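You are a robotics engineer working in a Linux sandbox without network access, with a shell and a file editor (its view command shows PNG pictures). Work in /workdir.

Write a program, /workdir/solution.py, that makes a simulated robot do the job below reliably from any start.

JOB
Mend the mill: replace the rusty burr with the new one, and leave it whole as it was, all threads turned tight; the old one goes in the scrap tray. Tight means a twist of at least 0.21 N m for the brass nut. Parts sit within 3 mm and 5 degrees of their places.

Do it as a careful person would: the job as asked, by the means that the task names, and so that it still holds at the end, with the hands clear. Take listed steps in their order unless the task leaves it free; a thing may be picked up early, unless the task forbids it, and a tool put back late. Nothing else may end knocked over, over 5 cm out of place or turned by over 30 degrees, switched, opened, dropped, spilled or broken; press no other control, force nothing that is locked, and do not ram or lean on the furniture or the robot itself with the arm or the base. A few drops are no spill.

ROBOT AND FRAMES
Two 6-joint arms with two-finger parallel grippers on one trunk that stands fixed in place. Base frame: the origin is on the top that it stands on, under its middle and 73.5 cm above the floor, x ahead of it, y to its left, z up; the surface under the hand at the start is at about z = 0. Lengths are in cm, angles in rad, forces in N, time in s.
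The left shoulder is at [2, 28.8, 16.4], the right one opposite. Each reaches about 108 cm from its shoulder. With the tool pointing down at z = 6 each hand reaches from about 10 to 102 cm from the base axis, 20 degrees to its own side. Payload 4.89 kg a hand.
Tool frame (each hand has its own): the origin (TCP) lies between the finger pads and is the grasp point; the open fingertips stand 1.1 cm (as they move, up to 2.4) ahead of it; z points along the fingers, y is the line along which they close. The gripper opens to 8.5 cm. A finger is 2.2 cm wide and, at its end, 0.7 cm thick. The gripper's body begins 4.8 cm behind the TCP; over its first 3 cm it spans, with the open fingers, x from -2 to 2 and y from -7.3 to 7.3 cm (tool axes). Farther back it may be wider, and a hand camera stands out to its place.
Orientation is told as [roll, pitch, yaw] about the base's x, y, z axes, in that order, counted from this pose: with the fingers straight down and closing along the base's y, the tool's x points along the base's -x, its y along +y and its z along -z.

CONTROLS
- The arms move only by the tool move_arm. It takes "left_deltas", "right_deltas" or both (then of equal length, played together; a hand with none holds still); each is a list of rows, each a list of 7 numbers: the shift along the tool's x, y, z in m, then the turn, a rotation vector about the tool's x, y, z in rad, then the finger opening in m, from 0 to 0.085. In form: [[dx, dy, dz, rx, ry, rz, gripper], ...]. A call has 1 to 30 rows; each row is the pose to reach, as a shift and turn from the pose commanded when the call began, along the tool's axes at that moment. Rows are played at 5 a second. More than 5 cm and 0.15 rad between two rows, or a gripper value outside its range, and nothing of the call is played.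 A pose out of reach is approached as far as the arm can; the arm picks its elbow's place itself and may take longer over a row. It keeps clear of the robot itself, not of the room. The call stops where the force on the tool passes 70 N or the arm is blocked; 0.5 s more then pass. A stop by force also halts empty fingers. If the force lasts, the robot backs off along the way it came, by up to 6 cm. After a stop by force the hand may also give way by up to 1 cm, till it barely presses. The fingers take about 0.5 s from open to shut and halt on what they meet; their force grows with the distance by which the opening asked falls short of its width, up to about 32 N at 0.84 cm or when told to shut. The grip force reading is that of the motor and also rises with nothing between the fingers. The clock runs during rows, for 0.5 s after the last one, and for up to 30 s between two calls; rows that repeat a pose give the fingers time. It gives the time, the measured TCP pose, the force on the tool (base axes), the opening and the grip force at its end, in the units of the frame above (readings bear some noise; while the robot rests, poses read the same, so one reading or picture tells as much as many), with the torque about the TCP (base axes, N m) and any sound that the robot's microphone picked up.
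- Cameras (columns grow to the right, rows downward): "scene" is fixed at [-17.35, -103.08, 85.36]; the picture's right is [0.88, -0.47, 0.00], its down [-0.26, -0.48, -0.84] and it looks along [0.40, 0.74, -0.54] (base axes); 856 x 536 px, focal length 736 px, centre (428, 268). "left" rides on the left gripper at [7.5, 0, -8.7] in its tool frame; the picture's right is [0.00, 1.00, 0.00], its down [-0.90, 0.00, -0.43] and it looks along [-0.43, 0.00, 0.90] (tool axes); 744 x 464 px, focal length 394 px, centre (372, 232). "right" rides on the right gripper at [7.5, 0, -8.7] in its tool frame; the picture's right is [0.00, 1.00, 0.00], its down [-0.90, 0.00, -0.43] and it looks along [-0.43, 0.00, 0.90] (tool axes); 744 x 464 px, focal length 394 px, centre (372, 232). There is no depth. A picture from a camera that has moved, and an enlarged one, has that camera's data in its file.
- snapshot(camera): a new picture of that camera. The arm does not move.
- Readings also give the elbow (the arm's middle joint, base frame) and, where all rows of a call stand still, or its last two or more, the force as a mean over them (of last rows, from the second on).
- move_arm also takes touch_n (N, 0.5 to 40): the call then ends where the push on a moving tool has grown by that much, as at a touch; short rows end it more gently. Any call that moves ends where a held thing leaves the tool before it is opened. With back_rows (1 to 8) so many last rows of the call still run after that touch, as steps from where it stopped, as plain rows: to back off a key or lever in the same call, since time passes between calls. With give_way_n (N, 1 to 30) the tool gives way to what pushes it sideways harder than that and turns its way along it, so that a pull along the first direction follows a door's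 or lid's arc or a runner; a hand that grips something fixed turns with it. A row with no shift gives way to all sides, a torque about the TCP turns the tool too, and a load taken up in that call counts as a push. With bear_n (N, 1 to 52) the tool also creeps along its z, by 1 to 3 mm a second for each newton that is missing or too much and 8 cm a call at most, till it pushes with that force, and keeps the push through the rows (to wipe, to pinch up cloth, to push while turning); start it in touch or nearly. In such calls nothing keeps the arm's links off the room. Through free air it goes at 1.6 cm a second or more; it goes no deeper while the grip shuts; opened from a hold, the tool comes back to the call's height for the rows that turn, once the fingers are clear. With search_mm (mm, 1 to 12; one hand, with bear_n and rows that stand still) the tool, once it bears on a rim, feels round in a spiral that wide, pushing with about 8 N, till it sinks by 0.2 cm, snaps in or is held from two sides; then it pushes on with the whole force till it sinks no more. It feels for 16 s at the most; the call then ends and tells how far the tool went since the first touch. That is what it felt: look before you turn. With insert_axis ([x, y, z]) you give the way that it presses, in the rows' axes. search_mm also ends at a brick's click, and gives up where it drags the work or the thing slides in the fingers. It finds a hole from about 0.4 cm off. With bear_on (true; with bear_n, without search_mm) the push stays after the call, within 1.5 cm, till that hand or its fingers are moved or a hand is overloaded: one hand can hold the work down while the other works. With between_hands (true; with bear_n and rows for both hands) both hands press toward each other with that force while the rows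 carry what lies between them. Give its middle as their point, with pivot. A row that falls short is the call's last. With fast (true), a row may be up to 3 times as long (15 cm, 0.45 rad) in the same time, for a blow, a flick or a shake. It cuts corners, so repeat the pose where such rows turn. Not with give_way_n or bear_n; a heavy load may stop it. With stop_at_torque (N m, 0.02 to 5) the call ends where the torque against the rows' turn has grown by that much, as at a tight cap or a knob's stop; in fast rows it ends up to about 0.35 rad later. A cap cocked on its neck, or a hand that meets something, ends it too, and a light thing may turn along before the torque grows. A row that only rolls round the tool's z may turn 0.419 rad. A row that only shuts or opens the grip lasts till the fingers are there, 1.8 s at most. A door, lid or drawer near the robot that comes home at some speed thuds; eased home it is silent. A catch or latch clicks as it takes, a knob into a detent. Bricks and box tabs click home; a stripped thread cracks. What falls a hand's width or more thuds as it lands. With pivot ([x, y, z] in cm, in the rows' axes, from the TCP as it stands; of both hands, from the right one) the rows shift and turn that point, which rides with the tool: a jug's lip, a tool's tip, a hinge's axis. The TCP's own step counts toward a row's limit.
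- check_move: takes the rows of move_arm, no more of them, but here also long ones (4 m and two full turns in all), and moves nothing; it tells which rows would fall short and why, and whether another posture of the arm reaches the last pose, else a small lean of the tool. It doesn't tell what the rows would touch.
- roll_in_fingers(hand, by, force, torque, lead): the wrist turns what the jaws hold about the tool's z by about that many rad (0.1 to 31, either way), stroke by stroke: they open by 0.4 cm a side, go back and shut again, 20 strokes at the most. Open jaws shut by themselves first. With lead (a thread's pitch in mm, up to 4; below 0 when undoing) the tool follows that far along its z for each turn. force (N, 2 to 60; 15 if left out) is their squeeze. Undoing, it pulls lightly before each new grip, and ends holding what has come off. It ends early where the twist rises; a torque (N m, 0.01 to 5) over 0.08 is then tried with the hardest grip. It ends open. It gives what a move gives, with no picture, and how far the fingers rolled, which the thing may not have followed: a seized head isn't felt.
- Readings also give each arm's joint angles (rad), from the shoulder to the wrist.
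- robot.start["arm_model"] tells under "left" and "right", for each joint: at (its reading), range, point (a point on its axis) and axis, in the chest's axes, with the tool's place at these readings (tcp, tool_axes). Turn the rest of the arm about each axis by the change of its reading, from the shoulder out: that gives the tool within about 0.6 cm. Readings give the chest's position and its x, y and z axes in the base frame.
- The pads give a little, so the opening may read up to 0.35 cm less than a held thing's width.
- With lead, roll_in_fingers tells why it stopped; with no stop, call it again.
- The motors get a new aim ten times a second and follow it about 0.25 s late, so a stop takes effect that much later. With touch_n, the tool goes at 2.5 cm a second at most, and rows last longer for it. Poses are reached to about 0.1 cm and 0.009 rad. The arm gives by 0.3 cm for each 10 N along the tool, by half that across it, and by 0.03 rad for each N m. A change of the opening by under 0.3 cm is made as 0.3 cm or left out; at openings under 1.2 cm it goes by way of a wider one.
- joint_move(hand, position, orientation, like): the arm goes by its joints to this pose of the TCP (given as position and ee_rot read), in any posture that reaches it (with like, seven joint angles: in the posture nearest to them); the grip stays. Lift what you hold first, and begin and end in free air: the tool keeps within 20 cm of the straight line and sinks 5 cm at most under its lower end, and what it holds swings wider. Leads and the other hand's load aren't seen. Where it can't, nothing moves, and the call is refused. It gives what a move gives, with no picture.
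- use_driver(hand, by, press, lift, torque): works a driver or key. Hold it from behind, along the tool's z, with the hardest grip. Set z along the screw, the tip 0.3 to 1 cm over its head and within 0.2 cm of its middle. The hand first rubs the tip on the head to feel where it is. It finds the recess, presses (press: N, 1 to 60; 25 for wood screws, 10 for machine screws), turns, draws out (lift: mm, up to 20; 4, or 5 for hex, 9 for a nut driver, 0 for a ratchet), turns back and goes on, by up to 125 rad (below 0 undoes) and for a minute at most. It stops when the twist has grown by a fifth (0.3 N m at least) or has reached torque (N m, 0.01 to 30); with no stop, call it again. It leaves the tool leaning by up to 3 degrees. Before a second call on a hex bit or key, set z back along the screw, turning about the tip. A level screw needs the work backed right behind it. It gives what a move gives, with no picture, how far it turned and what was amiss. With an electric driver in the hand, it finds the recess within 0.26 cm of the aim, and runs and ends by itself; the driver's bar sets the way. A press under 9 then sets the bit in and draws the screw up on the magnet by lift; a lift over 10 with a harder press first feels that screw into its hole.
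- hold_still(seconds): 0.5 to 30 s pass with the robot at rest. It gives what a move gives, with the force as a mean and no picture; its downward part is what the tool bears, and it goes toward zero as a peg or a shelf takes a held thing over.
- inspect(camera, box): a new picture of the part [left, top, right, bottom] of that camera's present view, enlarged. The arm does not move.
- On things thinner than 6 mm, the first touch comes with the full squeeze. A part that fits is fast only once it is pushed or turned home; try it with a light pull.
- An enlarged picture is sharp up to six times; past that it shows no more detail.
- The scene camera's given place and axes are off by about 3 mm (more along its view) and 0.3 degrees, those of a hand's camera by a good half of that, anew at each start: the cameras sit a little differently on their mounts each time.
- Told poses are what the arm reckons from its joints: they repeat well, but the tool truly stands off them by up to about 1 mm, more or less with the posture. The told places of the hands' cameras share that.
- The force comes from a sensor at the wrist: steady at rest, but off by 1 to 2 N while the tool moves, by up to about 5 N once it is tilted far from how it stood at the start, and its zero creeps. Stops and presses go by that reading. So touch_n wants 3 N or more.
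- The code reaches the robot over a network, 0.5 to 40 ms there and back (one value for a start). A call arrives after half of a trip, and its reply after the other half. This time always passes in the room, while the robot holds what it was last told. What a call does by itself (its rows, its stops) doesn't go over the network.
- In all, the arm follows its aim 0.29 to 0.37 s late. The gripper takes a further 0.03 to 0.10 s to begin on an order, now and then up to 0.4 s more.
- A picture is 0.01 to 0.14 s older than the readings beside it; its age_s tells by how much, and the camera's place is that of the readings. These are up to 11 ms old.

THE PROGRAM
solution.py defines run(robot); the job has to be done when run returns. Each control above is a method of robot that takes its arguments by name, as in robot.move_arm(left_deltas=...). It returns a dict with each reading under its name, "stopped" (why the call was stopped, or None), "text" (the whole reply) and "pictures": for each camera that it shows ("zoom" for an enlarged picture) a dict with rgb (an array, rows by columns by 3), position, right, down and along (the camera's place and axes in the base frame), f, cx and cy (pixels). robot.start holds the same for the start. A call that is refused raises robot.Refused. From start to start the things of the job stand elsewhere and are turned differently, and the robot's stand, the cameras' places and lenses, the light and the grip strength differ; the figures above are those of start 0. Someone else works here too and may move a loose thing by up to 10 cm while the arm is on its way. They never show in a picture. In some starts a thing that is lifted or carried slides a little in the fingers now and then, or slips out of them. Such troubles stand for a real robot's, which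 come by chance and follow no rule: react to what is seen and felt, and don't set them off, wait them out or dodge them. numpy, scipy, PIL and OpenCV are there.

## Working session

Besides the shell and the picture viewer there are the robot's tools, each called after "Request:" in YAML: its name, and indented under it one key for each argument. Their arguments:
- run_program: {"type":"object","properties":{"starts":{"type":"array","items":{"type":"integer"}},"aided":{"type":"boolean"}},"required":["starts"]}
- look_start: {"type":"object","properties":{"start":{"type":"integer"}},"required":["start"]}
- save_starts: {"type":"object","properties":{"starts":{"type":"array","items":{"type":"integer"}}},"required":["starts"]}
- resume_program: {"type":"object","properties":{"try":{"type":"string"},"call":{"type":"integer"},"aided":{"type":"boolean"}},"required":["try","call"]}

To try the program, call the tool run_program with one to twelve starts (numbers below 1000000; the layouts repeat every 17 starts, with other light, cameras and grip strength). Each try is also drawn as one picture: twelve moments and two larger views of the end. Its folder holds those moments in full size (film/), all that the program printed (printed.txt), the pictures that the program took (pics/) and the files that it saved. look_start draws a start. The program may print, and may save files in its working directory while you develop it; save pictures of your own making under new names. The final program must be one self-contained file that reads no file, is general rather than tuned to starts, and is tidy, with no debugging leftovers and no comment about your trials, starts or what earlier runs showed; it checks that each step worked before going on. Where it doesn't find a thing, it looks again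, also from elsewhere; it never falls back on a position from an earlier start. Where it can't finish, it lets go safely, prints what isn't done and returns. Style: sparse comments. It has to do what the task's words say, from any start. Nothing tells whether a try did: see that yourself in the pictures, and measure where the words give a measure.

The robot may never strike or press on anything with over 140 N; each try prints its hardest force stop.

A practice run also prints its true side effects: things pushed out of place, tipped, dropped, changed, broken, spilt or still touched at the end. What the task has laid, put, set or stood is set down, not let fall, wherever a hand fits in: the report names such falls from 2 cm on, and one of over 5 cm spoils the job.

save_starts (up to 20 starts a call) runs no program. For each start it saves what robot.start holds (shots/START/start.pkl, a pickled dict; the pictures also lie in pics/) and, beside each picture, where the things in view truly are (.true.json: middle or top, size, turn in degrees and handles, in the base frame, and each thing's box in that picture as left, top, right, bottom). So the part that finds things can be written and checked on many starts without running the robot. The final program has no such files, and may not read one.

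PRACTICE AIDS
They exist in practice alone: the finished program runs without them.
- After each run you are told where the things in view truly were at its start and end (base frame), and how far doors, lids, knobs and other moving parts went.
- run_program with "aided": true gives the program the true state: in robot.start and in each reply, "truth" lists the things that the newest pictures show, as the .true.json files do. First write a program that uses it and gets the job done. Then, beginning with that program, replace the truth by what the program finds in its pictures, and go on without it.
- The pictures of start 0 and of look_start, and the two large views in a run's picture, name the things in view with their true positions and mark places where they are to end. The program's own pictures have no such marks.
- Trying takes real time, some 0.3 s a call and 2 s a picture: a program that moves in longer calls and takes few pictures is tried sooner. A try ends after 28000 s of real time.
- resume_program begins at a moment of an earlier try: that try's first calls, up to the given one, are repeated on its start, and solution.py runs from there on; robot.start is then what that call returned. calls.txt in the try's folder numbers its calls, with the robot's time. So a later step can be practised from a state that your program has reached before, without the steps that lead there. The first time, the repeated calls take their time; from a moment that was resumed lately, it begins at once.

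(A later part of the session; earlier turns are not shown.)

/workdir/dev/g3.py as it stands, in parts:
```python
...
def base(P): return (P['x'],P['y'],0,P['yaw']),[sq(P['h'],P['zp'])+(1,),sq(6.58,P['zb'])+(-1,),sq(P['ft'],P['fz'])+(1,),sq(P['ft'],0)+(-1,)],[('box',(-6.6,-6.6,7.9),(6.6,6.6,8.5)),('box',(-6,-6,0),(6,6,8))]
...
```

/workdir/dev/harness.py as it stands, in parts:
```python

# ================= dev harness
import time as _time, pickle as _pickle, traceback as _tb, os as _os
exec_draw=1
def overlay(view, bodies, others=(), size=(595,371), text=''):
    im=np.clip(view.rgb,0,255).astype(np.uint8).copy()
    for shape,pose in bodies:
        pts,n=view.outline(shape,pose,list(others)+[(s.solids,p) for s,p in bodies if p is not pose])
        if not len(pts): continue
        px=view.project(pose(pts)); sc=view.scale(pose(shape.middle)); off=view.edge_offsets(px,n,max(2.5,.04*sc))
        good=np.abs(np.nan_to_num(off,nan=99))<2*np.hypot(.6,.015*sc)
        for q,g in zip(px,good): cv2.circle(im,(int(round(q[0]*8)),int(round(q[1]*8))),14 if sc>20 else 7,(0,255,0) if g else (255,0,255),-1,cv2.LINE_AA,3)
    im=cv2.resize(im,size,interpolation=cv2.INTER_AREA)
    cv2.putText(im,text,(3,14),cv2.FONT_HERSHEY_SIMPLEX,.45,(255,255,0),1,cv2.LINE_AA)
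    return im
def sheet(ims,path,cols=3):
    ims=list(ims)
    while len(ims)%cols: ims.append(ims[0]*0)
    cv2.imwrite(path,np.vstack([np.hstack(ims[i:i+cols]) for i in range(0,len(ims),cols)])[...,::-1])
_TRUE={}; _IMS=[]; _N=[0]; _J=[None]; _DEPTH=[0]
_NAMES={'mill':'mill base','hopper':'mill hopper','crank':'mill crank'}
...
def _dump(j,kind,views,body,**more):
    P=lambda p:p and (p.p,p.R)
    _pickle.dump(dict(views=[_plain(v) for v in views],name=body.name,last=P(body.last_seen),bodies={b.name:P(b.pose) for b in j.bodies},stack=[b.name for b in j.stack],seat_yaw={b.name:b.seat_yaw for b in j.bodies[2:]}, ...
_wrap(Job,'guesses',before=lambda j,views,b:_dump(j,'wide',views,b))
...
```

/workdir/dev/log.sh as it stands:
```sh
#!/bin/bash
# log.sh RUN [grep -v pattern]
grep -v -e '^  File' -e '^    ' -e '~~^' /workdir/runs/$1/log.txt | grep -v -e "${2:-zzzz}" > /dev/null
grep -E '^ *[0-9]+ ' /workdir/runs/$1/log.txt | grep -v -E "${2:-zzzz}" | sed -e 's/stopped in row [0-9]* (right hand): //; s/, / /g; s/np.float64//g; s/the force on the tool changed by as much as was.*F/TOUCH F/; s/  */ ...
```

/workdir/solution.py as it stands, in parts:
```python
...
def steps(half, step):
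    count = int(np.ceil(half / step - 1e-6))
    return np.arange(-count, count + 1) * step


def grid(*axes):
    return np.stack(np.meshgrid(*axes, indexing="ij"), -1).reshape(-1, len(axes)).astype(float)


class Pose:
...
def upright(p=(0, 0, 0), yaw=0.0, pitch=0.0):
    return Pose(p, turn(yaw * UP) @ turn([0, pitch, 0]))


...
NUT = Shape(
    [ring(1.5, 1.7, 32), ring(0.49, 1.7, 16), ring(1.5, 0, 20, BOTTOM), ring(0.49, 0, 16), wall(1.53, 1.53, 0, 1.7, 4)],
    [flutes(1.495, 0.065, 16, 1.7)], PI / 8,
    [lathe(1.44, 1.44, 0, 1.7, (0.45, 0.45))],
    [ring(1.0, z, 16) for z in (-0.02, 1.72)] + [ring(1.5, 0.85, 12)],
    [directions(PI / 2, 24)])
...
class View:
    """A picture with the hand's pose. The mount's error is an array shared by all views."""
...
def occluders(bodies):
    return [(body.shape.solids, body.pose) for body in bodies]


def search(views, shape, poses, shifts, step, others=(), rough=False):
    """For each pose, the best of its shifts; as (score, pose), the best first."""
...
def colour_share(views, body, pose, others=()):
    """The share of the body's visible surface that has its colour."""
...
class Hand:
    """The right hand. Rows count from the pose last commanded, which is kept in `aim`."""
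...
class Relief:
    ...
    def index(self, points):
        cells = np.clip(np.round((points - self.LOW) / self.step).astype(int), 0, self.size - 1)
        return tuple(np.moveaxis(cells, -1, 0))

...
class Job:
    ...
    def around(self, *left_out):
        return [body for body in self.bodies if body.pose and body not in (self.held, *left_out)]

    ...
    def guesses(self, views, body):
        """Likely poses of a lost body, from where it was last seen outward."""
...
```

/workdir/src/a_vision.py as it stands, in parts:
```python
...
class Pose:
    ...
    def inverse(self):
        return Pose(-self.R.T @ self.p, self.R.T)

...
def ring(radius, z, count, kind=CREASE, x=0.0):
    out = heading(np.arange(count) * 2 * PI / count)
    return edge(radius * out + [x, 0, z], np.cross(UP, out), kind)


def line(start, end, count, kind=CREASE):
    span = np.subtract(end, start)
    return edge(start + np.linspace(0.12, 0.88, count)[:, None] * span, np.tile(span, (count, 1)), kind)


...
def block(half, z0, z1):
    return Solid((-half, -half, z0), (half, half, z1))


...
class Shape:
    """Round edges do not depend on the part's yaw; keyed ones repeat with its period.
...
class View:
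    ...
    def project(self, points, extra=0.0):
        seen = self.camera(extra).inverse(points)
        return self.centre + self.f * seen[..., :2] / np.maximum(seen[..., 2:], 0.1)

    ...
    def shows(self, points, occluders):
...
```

```bash
cd /workdir; dev/log.sh 024_start22 'align|check ' 200 | tail -12; dev/log.sh 024_start3 'check ' 150 | awk '($1>=298 && $1<=310) || ($1>=331 && $1<=366)'; dev/log.sh 024_start5 'check ' 150 | awk '($1>=266 && $1<=274)';  dev/log.sh 024_start7 'check ' 150 | awk '($1>=262 && $1<=268) || ($1>=404 && $1<=600)' | grep -v '==' | head -40
```

```text
 464 twist 0.285 yaw 2.607 [24.79 7.57 21.7] F [0.5 1.6 0.3] w 3.04 g 37.1 rise 0.00 TRUE [24.8 7.6] y-136.0 t0 z19.3
 467 mill q0.79 [24.89 7.65 0.00] y36.8 t0.0 TRUE [24.8 7.6] y-143.0 t0 z0.0 #64
 468 brass nut q0.75 [24.84 7.64 19.30] y32.9 t0.0 TRUE [24.8 7.6] y-136.0 t0 z19.3 #65
 468 == verify t=701 
 472 rusty burr q0.82 [36.00 -24.19 0.40] y-142.8 t0.0 TRUE [36.0 -24.2] y-143.0 t0 z0.4 #66
 476 mill q0.82 [24.82 7.64 0.00] y37.1 t0.0 TRUE [24.8 7.6] y-143.0 t0 z0.0 #67
 477 crank q0.81 [24.77 7.54 16.95] y-144.0 t0.0 TRUE [21.0 4.8] y-144.0 t1 z16.7 #68
 480 mill q0.78 [24.89 7.62 0.00] y36.7 t0.0 TRUE [24.8 7.6] y-143.0 t0 z0.0 #69
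 481 brass nut q0.74 [24.85 7.61 19.30] y32.9 t0.0 TRUE [24.8 7.6] y-136.0 t0 z19.3 #70
 484 == recover t=717 
 487 == withdraw t=723 
 489 end; tight True t=729 real 1126 s cpu 28 s
 298 mill q0.68 [38.55 16.39 0.01] y113.8 t0.0 TRUE [38.5 16.4] y-66.0 t0 z0.0 #42
 299 hopper q0.86 [38.59 16.45 23.44] y113.7 t0.7 grasp [0.01 5.26 -8.38] rpy[0.9 -0.3 179.4] TRUE [38.6 16.5] y-66.0 t1 z23.3 #43
 300 align miss mm [0.8 0.1 -1.3] mrad [-0 2 -3]
 305 align miss mm [0.4 -0.2 -0.2] mrad [1 -2 4]
 306 stop: TOUCH; the [33.6 14.13 16.86] F [-0.1 -0.3 -3.1] w 0.56
 309 mill q0.92 [38.55 16.33 0.01] y113.8 t0.0 TRUE [38.5 16.4] y-66.0 t0 z0.0 #44
 310 hopper q0.89 [38.57 16.33 8.50] y102.0 t0.0 TRUE [38.5 16.3] y-66.0 t0 z8.5 #45
 310 !! check_resting Mishap the hopper is not where it was
 310 == recover t=460 
 331 guess [38.6 16.3 12.2] t0 -> ok cpu 34
 331 hopper q0.93 [38.58 16.35 8.47] y-65.8 t0.1 TRUE [38.5 16.3] y-66.0 t0 z8.5 #46
 331 == mount crank t=492 
 331 == take crank t=492 
 334 crank q0.89 [27.66 -9.51 0.00] y-110.9 t0.0 TRUE [25.9 -13.9] y-111.0 t0 z0.0 #47
 336 align miss mm [0.7 0.1 0.3] mrad [-1 1 -2]
 338 grip w 1.59 F [ 0.3 0. -0.1]
 340 crank q0.84 [27.67 -9.53 3.04] y-111.3 t0.6 grasp [4.18 -0.01 -2.44] rpy[-0.7 0.0 179.7] TRUE [25.9 -13.9] y-111.0 t0 z3.0 #48
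 343 mill q0.78 [38.58 16.32 0.01] y114.2 t0.0 TRUE [38.5 16.4] y-66.0 t0 z0.0 #49
 344 crank q0.84 [38.59 16.28 23.70] y-66.2 t0.8 grasp [4.17 0.01 -2.43] rpy[-1.3 -0.2 179.6] TRUE [40.5 12.0] y-66.0 t0 z23.7 #50
 345 align miss mm [0.5 -0.8 0.3] mrad [1 -1 0]
 347 align miss mm [-0.0 0.0 -0.1] mrad [1 -1 0]
 348 stop: TOUCH; the [40.18 12.54 20.47] F [0.1 -1.6 -0.5] w 1.59
 350 align miss mm [-0.2 0.3 0.2] mrad [1 -1 0]
 351 stop: TOUCH; the [40.19 12.6 20.52] F [0.0 -1.5 -0.2] w 1.59
 358 align miss mm [0.4 -0.1 -0.3] mrad [-6 2 0]
 359 stop: TOUCH; the [40.19 12.62 20.48] F [-0.6 -0.8 -1.5] w 1.59
 362 align miss mm [-0.4 0.2 -0.1] mrad [3 2 0]
 363 stop: TOUCH; the [40.14 12.58 20.45] F [0.7 -0.1 -1.5] w 1.59
 365 align miss mm [0.0 -0.0 -0.0] mrad [1 0 0]
 366 stop: TOUCH; the [40.14 12.54 20.37] F [0.9 -0.9 -0.8] w 1.59
 366 !! mount Mishap the crank does not go home
 366 == recover t=544 
 269 align miss mm [0.3 0.2 0.7] mrad [1 -1 3]
 270 stop: TOUCH; the [27.99 3.24 16.84] F [-0.1 0.2 -2.3] w 0.56
 273 mill q0.88 [24.75 7.59 0.00] y37.1 t0.0 TRUE [24.8 7.6] y-143.0 t0 z0.0 #38
 274 hopper q0.88 [24.74 7.60 8.50] y25.4 t0.0 TRUE [24.7 7.6] y-143.0 t0 z8.5 #39
 274 !! check_resting Mishap the hopper is not where it was
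 274 == recover t=403 
 262 hopper q0.83 [26.44 14.91 23.68] y92.4 t1.0 grasp [-0.00 -5.27 -8.37] rpy[0.7 -0.0 1.3] TRUE [26.6 14.9] y-90.0 t1 z23.6 #27
 265 hopper q0.39 [18.26 -15.51 2.56] y91.3 t3.7 grasp [0.40 -5.23 -8.32] rpy[-0.3 -2.3 -0.1] TRUE [18.7 -15.8] y-90.0 t13 z2.0 #28
 266 stop: TOUCH; the [12.82 -16.14 7.04] F [2.3 -0.2 2.9] w 0.96
 268 !! set_down Mishap the hopper is not where it was
 404 stop: the held thing left the tool; the commanded pose is now th ['heard: thud'] [22.56 5.68 26.47] F [-0.1 -0.4 -0.1] w 0.0
 404 !! travel Mishap the held thing left the tool; the commanded pose is now the measured one
 427 guess [18.8 15.2 9.9] t90 -> ok cpu 42
 427 brass nut q0.63 [18.81 16.09 8.76] y-174.8 t66.9 TRUE [27.0 5.0] y42.0 t180 z0.0 #62
 428 spare grip [1.60 -0.00 0.36] w 3.08 tilt in part 74 world 9 rest ((10.219991951816825) array([1.000000e+00 0.000000e+00 6.123234e-17]))
 431 brass nut q0.39 [18.32 14.92 8.76] y173.6 t66.9 TRUE [27.0 5.0] y42.0 t180 z0.0 #63
 431 !! check_resting Mishap the brass nut is not where it was
 455 stop: ['right hand out of reach approached as far as the arm can: row 13 (row 13: the arm would meet the other arm; short by 0.7 cm and 0.157 rad
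 455 !! travel Mishap out of reach
 483 guess [18.4 14.4 2.8] t90 -> ok cpu 47
 483 brass nut q0.76 [19.11 15.51 2.33] y-0.6 t99.0 TRUE [27.0 5.0] y42.0 t180 z0.0 #64
 484 spare grip [1.71 -0.00 0.42] w 3.08 tilt in part 89 world 8 rest ((10.000349682016786) array([1.000000e+00 0.000000e+00 6.123234e-17]))
 486 brass nut q0.49 [19.15 15.64 2.33] y175.9 t81.0 TRUE [27.0 5.0] y42.0 t180 z0.0 #65
 487 align miss mm [-0.2 -0.4 -0.1] mrad [3 -0 0]
 488 stop: TOUCH; the [18.05 16.08 7.04] F [0.2 -0.3 0.5] w 4.29
 488 !! approach Mishap the brass nut is not where it was
 491 stop: ['right hand out of reach approached as far as the arm can: row 4 (row 4: the arm would meet the other arm; short by 0.5 cm and 0.0 rad)'] 
 491 !! recover Mishap out of reach
 494 stop: ['right hand out of reach approached as far as the arm can: row 1 (row 1: the arm would meet the other arm; short by 0.9 cm and 0.0 rad)'] 
 494 !! recover Mishap out of reach
 497 stop: ['right hand out of reach approached as far as the arm can: row 1 (row 1: the arm would meet the other arm; short by 0.9 cm and 0.0 rad)'] 
 497 !! recover Mishap out of reach
 500 stop: ['right hand out of reach approached as far as the arm can: row 1 (row 1: the arm would meet the other arm; short by 1.0 cm and 0.0 rad)'] 
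 500 !! recover Mishap out of reach
 503 stop: ['right hand out of reach approached as far as the arm can: row 1 (row 1: the arm would meet the other arm; short by 1.0 cm and 0.0 rad)'] 
 503 !! recover Mishap out of reach
 506 stop: ['right hand out of reach approached as far as the arm can: row 1 (row 1: the arm would meet the other arm; short by 1.0 cm and 0.0 rad)'] 
 506 !! recover Mishap out of reach
 509 stop: ['right hand out of reach approached as far as the arm can: row 1 (row 1: the arm would meet the other arm; short by 1.0 cm and 0.0 rad)'] 
 509 !! recover Mishap out of reach
 512 stop: ['right hand out of reach approached as far as the arm can: row 1 (row 1: the arm would meet the other arm; short by 1.0 cm and 0.0 rad)'] 
 512 !! recover Mishap out of reach
 515 stop: ['right hand out of reach approached as far as the arm can: row 1 (row 1: the arm would meet the other arm; short by 1.0 cm and 0.0 rad)'] 
 515 !! recover Mishap out of reach
 518 stop: ['right hand out of reach approached as far as the arm can: row 1 (row 1: the arm would meet the other arm; short by 1.0 cm and 0.0 rad)'] 
 518 !! recover Mishap out of reach
```

```bash
cd /workdir; python3 - <<'E'
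import cv2,numpy as np
def tile(run,n):
    im=cv2.imread('runs/%s/fits%d.jpg'%(run,n//16)); k=n%16; return im[(k//4)*278:(k//4+1)*278,(k%4)*446:(k%4+1)*446]
T=[tile('024_start7',n) for n in (28,62,63,64)]+[tile('024_start3',n) for n in (45,50,41,51)]
cv2.imwrite('pics/m1.jpg',np.vstack([np.hstack(T[:4]),np.hstack(T[4:])]))
E
cat > dev/tiles.py <<'E'
import cv2,numpy as np,sys
def tile(run,n):
    im=cv2.imread('runs/%s/fits%d.jpg'%(run,n//16)); k=n%16; return im[(k//4)*278:(k//4+1)*278,(k%4)*446:(k%4+1)*446]
T=[]
for a in sys.argv[2:]:
    if '_' in a: run=a
    else: T.append(tile(run,int(a)))
while len(T)%4: T.append(T[0]*0)
cv2.imwrite(sys.argv[1],np.vstack([np.hstack(T[i:i+4]) for i in range(0,len(T),4)]))
E
ls runs/024_start7/*.pkl; dev/log.sh 024_start3 'check |align' 150 | awk '($1>=255 && $1<=290) || ($1>=366 && $1<=420)' | grep -E 'burr|crank q|stop|!!'
```

```text
runs/024_start7/close_218.pkl
runs/024_start7/close_290.pkl
runs/024_start7/close_427.pkl
runs/024_start7/close_483.pkl
runs/024_start7/wide_209.pkl
runs/024_start7/wide_281.pkl
runs/024_start7/wide_417.pkl
runs/024_start7/wide_447.pkl
runs/024_start7/wide_471.pkl
 259 rusty burr q0.73 [42.70 -13.21 2.52] y-66.6 t0.4 grasp [-0.04 -0.01 -8.26] rpy[0.1 -0.1 -135.0] TRUE [42.6 -13.1] y-67.0 t1 z2.4 #32
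 261 stop: TOUCH; the [42.67 -13.08 8.74] F [-0.2 -0.7 -2.0] w 3.04
 264 rusty burr q0.80 [42.66 -13.17 0.40] y-66.4 t0.0 TRUE [42.6 -13.1] y-66.0 t0 z0.4 #33
 264 == mount new burr t=386 
 264 == take new burr t=386 
 267 new burr q0.85 [23.20 -0.87 0.00] y5.2 t0.0 TRUE [23.2 -0.8] y-173.0 t0 z0.0 #34
 272 new burr q0.73 [23.17 -0.85 2.99] y6.9 t0.2 grasp [-0.01 0.01 -8.25] rpy[0.0 -0.0 -43.5] TRUE [23.1 -0.9] y-173.0 t0 z2.9 #35
 276 new burr q0.69 [38.60 16.43 23.60] y25.1 t0.2 grasp [0.06 0.01 -8.32] rpy[0.2 -0.2 -42.4] TRUE [38.5 16.4] y-156.0 t0 z23.6 #37
 282 stop: TOUCH; the [38.51 16.37 16.88] F [0.1 0.4 -2.9] w 2.92
 286 new burr q0.76 [38.56 16.33 8.50] y-63.9 t0.0 TRUE [38.5 16.3] y-151.0 t0 z8.5 #39
 366 stop: TOUCH; the [40.14 12.54 20.37] F [0.9 -0.9 -0.8] w 1.59
 366 !! mount Mishap the crank does not go home
 371 crank q0.89 [29.66 -7.53 2.19] y-110.9 t4.9 grasp [4.20 0.01 -2.25] rpy[-0.1 4.7 179.9] TRUE [27.8 -12.1] y-111.0 t5 z1.2 #51
 373 stop: TOUCH; the [28.2 -11.26 2.63] F [0.6 -0.6 -1.7] w 1.59
 376 crank q0.86 [29.66 -7.57 0.00] y-111.1 t0.0 TRUE [27.9 -12.0] y-111.0 t0 z0.0 #52
 379 crank q0.84 [29.66 -7.57 0.00] y-111.1 t0.0 TRUE [27.9 -12.0] y-111.0 t0 z0.0 #53
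 384 crank q0.85 [29.69 -7.61 3.01] y-111.6 t0.3 grasp [4.24 -0.02 -2.54] rpy[-0.3 -0.1 179.6] TRUE [27.9 -12.0] y-111.0 t0 z3.0 #54
 388 crank q0.80 [38.66 16.37 23.66] y-66.6 t0.9 grasp [4.24 0.01 -2.54] rpy[-0.8 -0.3 179.5] TRUE [40.5 12.1] y-66.0 t0 z23.6 #56
 392 stop: TOUCH; the [40.23 12.52 20.47] F [0.1 -0.7 -1.1] w 1.59
 392 !! mount Mishap the crank does not go home
 397 crank q0.85 [29.72 -7.58 2.01] y-110.6 t0.9 grasp [4.25 -0.02 -2.51] rpy[-0.3 0.3 179.7] TRUE [28.0 -12.0] y-110.0 t1 z1.9 #57
 399 stop: TOUCH; the [28.14 -11.48 2.57] F [0.7 -0.3 -1.8] w 1.59
 402 crank q0.86 [29.68 -7.53 0.00] y-110.2 t0.0 TRUE [28.0 -12.0] y-110.0 t0 z0.0 #58
 406 crank q0.79 [29.68 -7.54 0.00] y-110.2 t0.0 TRUE [28.0 -12.0] y-110.0 t0 z0.0 #59
 411 crank q0.86 [29.65 -7.57 3.02] y-110.2 t1.6 grasp [-4.05 -0.00 -2.45] rpy[-0.3 1.5 0.0] TRUE [28.0 -12.0] y-110.0 t0 z3.0 #60
 415 crank q0.87 [38.59 16.33 23.67] y-66.0 t1.1 grasp [-4.06 -0.03 -2.43] rpy[-1.2 1.6 0.1] TRUE [40.5 12.1] y-66.0 t1 z23.6 #62
```

View /workdir/pics/m1.jpg

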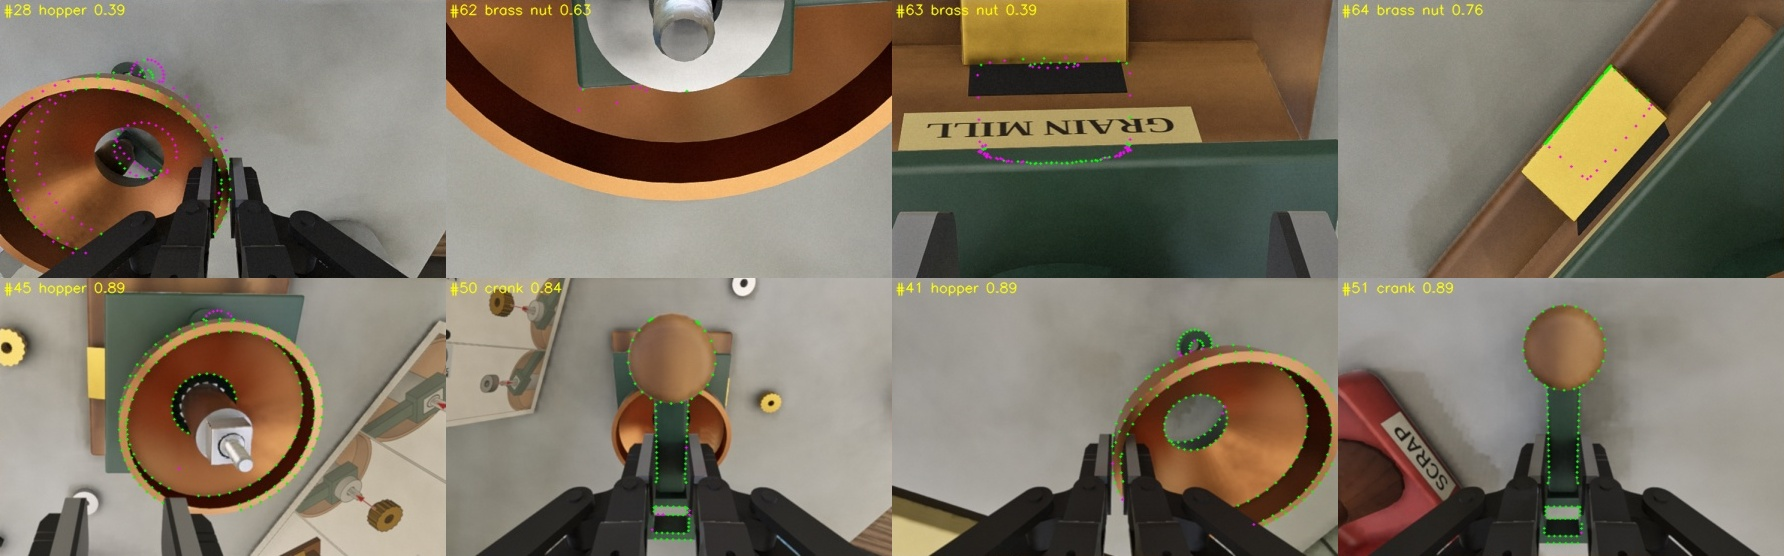

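```bash
cd /workdir; python3 - <<'E'
import json,glob
f=sorted(glob.glob('shots/7/pics/*scene*.true.json')+glob.glob('shots/7/*.true.json')+glob.glob('shots/7/pics/*.true.json'))[0]
d=json.load(open(f))
for t in (d if isinstance(d,list) else d.get('things',d)):
    if 'base' in t['name'] or 'drawer' in t['name']: print(t)
E
cat > dev/fb.py <<'E'
import pickle,json,time,sys,glob
exec(open('/workdir/solution.py').read().split('# ================= dev')[0])
H=open('/workdir/dev/harness.py').read(); exec(H[H.index('def overlay'):H.index('_TRUE={}')])
Hand.__init__=lambda h,r:None
def load(f):
    d=pickle.load(open(f,'rb')); j=Job(None); P=lambda p:p and Pose(*p)
    by={b.name:b for b in j.bodies}
    for n,p in d['bodies'].items():
        if n in by: by[n].pose=P(p)
    for n,y in d['seat_yaw'].items():
        if n in by: by[n].seat_yaw=y
    j.stack=[by[n] for n in d['stack']]; b=by[d['name']]; b.last_seen=P(d['last']); b.pose=None
    V=[View(v,Pose(v['p'],v['R']),v['w'],v['err']) for v in d['views']]
    return j,b,V,d
E
cat > dev/t5.py <<'E'
exec(open('dev/fb.py').read())
ims=[]
for f in ('wide_417','wide_447','wide_471'):
    j,b,V,d=load('runs/024_start7/%s.pkl'%f)
    T=upright([27,5,0])
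    ims+=[overlay(v,[(NUT,T)],occluders(j.around(b)),size=(595,371)) for v in V]
    print(f,len(V),search(V,NUT,[T],grid(steps(.4,.2),steps(.4,.2),[0]),.4,j.around(b),True)[0][0],colour_share(V,b,T,j.around(b)))
    t=time.time()
    for g in j.guesses(V,b): print(np.round(g(NUT.middle),1),round(g.tilt,2),round(search(V,NUT,[g],np.zeros((1,3)),.4,j.around(b),True)[0][0],2),round(colour_share(V,b,g,j.around(b)),2),round(time.time()-t))
sheet(ims,'pics/t5.jpg',3)
E
python3 dev/t5.py
```

```text
{'name': 'mill base', 'centre': [26.5, 14.9, 10.3], 'size': [16.4, 16.5, 20.7], 'yaw': -90.0, 'tilt': 0, 'foot_top_z': [0.0, 20.7], 'box': [0, 0, 184, 41]}
wide_417 3 0.5972646524519669 1.0
[18.8 15.2  9.9] 1.57 0.42 0.39 1
[62.8 18.4  0.8] 0.0 0.46 1.0 5
[62.8 25.2  0.8] 0.0 0.41 0.83 5
wide_447 3 0.5434601248698495 1.0
[18.4 14.4  2.8] 1.57 0.36 0.41 1
[38.   7.2  1.4] 1.57 0.0 1.0 3
[53.6 21.2  0.8] 0.0 0.39 0.91 5
wide_471 3 0.5420518294175586 0.9833333333333333
[18.4 14.4  2.8] 1.57 0.36 0.4 1
[53.6 21.2  0.8] 0.0 0.41 0.96 5
```

View /workdir/pics/t5.jpg

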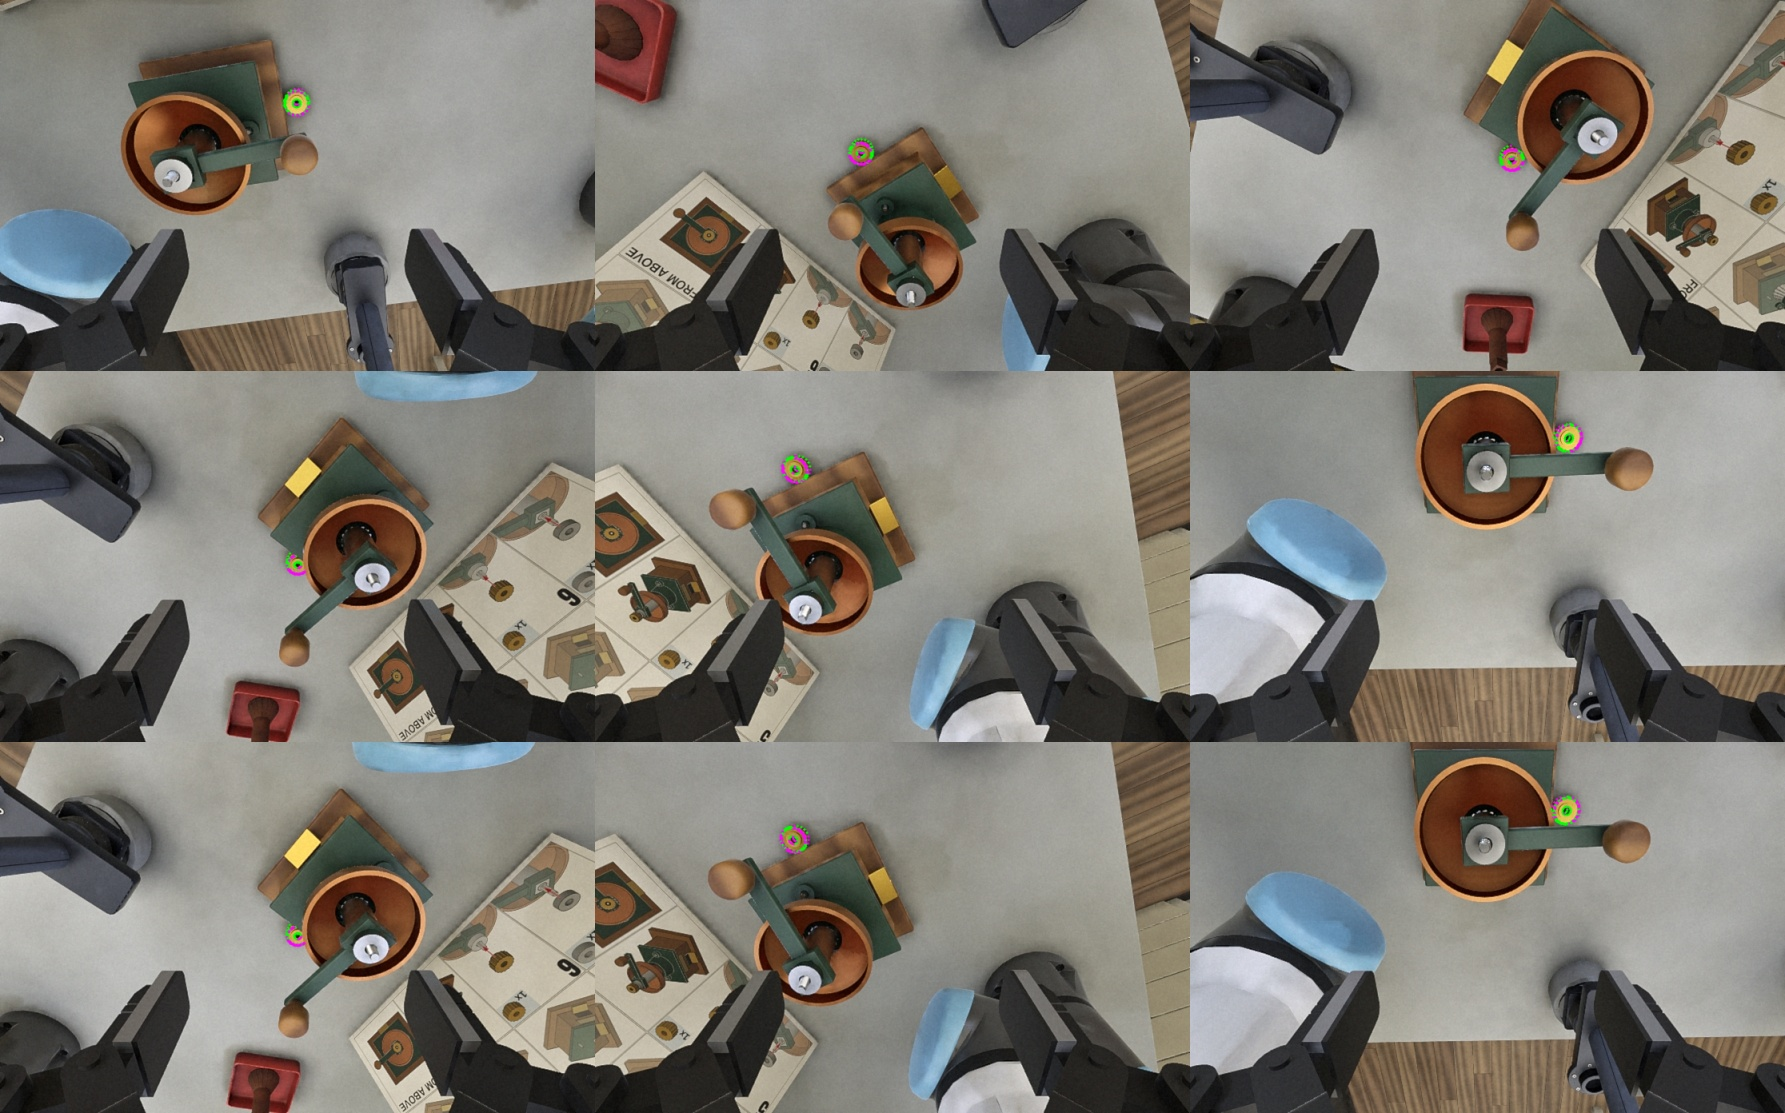

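```bash
cd /workdir; cat > dev/t6.py <<'E'
exec(open('dev/fb.py').read())
from scipy.optimize import minimize
VV=[]
for f in ('wide_417','wide_447','close_483','close_427'):
    j,b,V,d=load('runs/024_start7/%s.pkl'%f); VV+=V
B=j.base.pose; print(B.p,np.degrees(B.yaw),B.inverse([19,15,3]))
sg=np.sign(B.inverse([19,15,3])[1])
P=grid(np.arange(-3.5,3.5,.1),sg*np.arange(5.5,9.5,.1),np.arange(1,7,.1))
yes=np.zeros(len(P)); no=np.zeros(len(P))
for v in VV:
    h,s_,val=cv2.cvtColor(v.rgb/255,cv2.COLOR_RGB2HSV).transpose(2,0,1)
    m=((h>36)&(h<65)&(s_>.45)).astype(np.float32)
    W=B(P); vis=v.shows(W,occluders(j.around(b)))
    px=v.project(W).round().astype(int); c=m[px[:,1].clip(0,m.shape[0]-1),px[:,0].clip(0,m.shape[1]-1)]>0
    yes+=vis&c; no+=vis&~c
k=(yes>=3)&(no==0); print(k.sum(),np.percentile(P[k],[1,99],axis=0))
E
python3 dev/t6.py
```

```text
[2.64741836e+01 1.48740796e+01 3.98018471e-03] 89.60690828941718 [0.07463942 7.47487155 2.99601982]
30444 [[-2.   6.   1.4]
 [ 2.   8.4  6.5]]
```

```bash
cd /workdir; cat >> dev/t6.py <<'E'
best=[]
for z in np.arange(2,6,.1):
  for y in np.arange(7.4,8.8,.1):
    S=Shape([],[line((-2,sg*y,z),(2,sg*y,z),14),line((-2,sg*6.5,z),(-2,sg*y,z),8),line((2,sg*6.5,z),(2,sg*y,z),8)],0,[block(.1,0,.1)],[ring(1,0,4)])
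    best.append((round(search(VV,S,[B],np.zeros((1,3)),.08,j.around(b))[0][0],2),round(z,1),round(y,1)))
print(np.array(sorted(best)[::-1][:8]))
E
python3 dev/t6.py
```

```text
[2.64741836e+01 1.48740796e+01 3.98018471e-03] 89.60690828941718 [0.07463942 7.47487155 2.99601982]
30444 [[-2.   6.   1.4]
 [ 2.   8.4  6.5]]
[[0.61 2.9  8.3 ]
 [0.61 2.8  8.3 ]
 [0.61 2.7  8.3 ]
 [0.6  3.   8.3 ]
 [0.6  2.9  8.4 ]
 [0.6  2.8  8.4 ]
 [0.6  2.6  8.3 ]
 [0.59 3.   8.4 ]]
```

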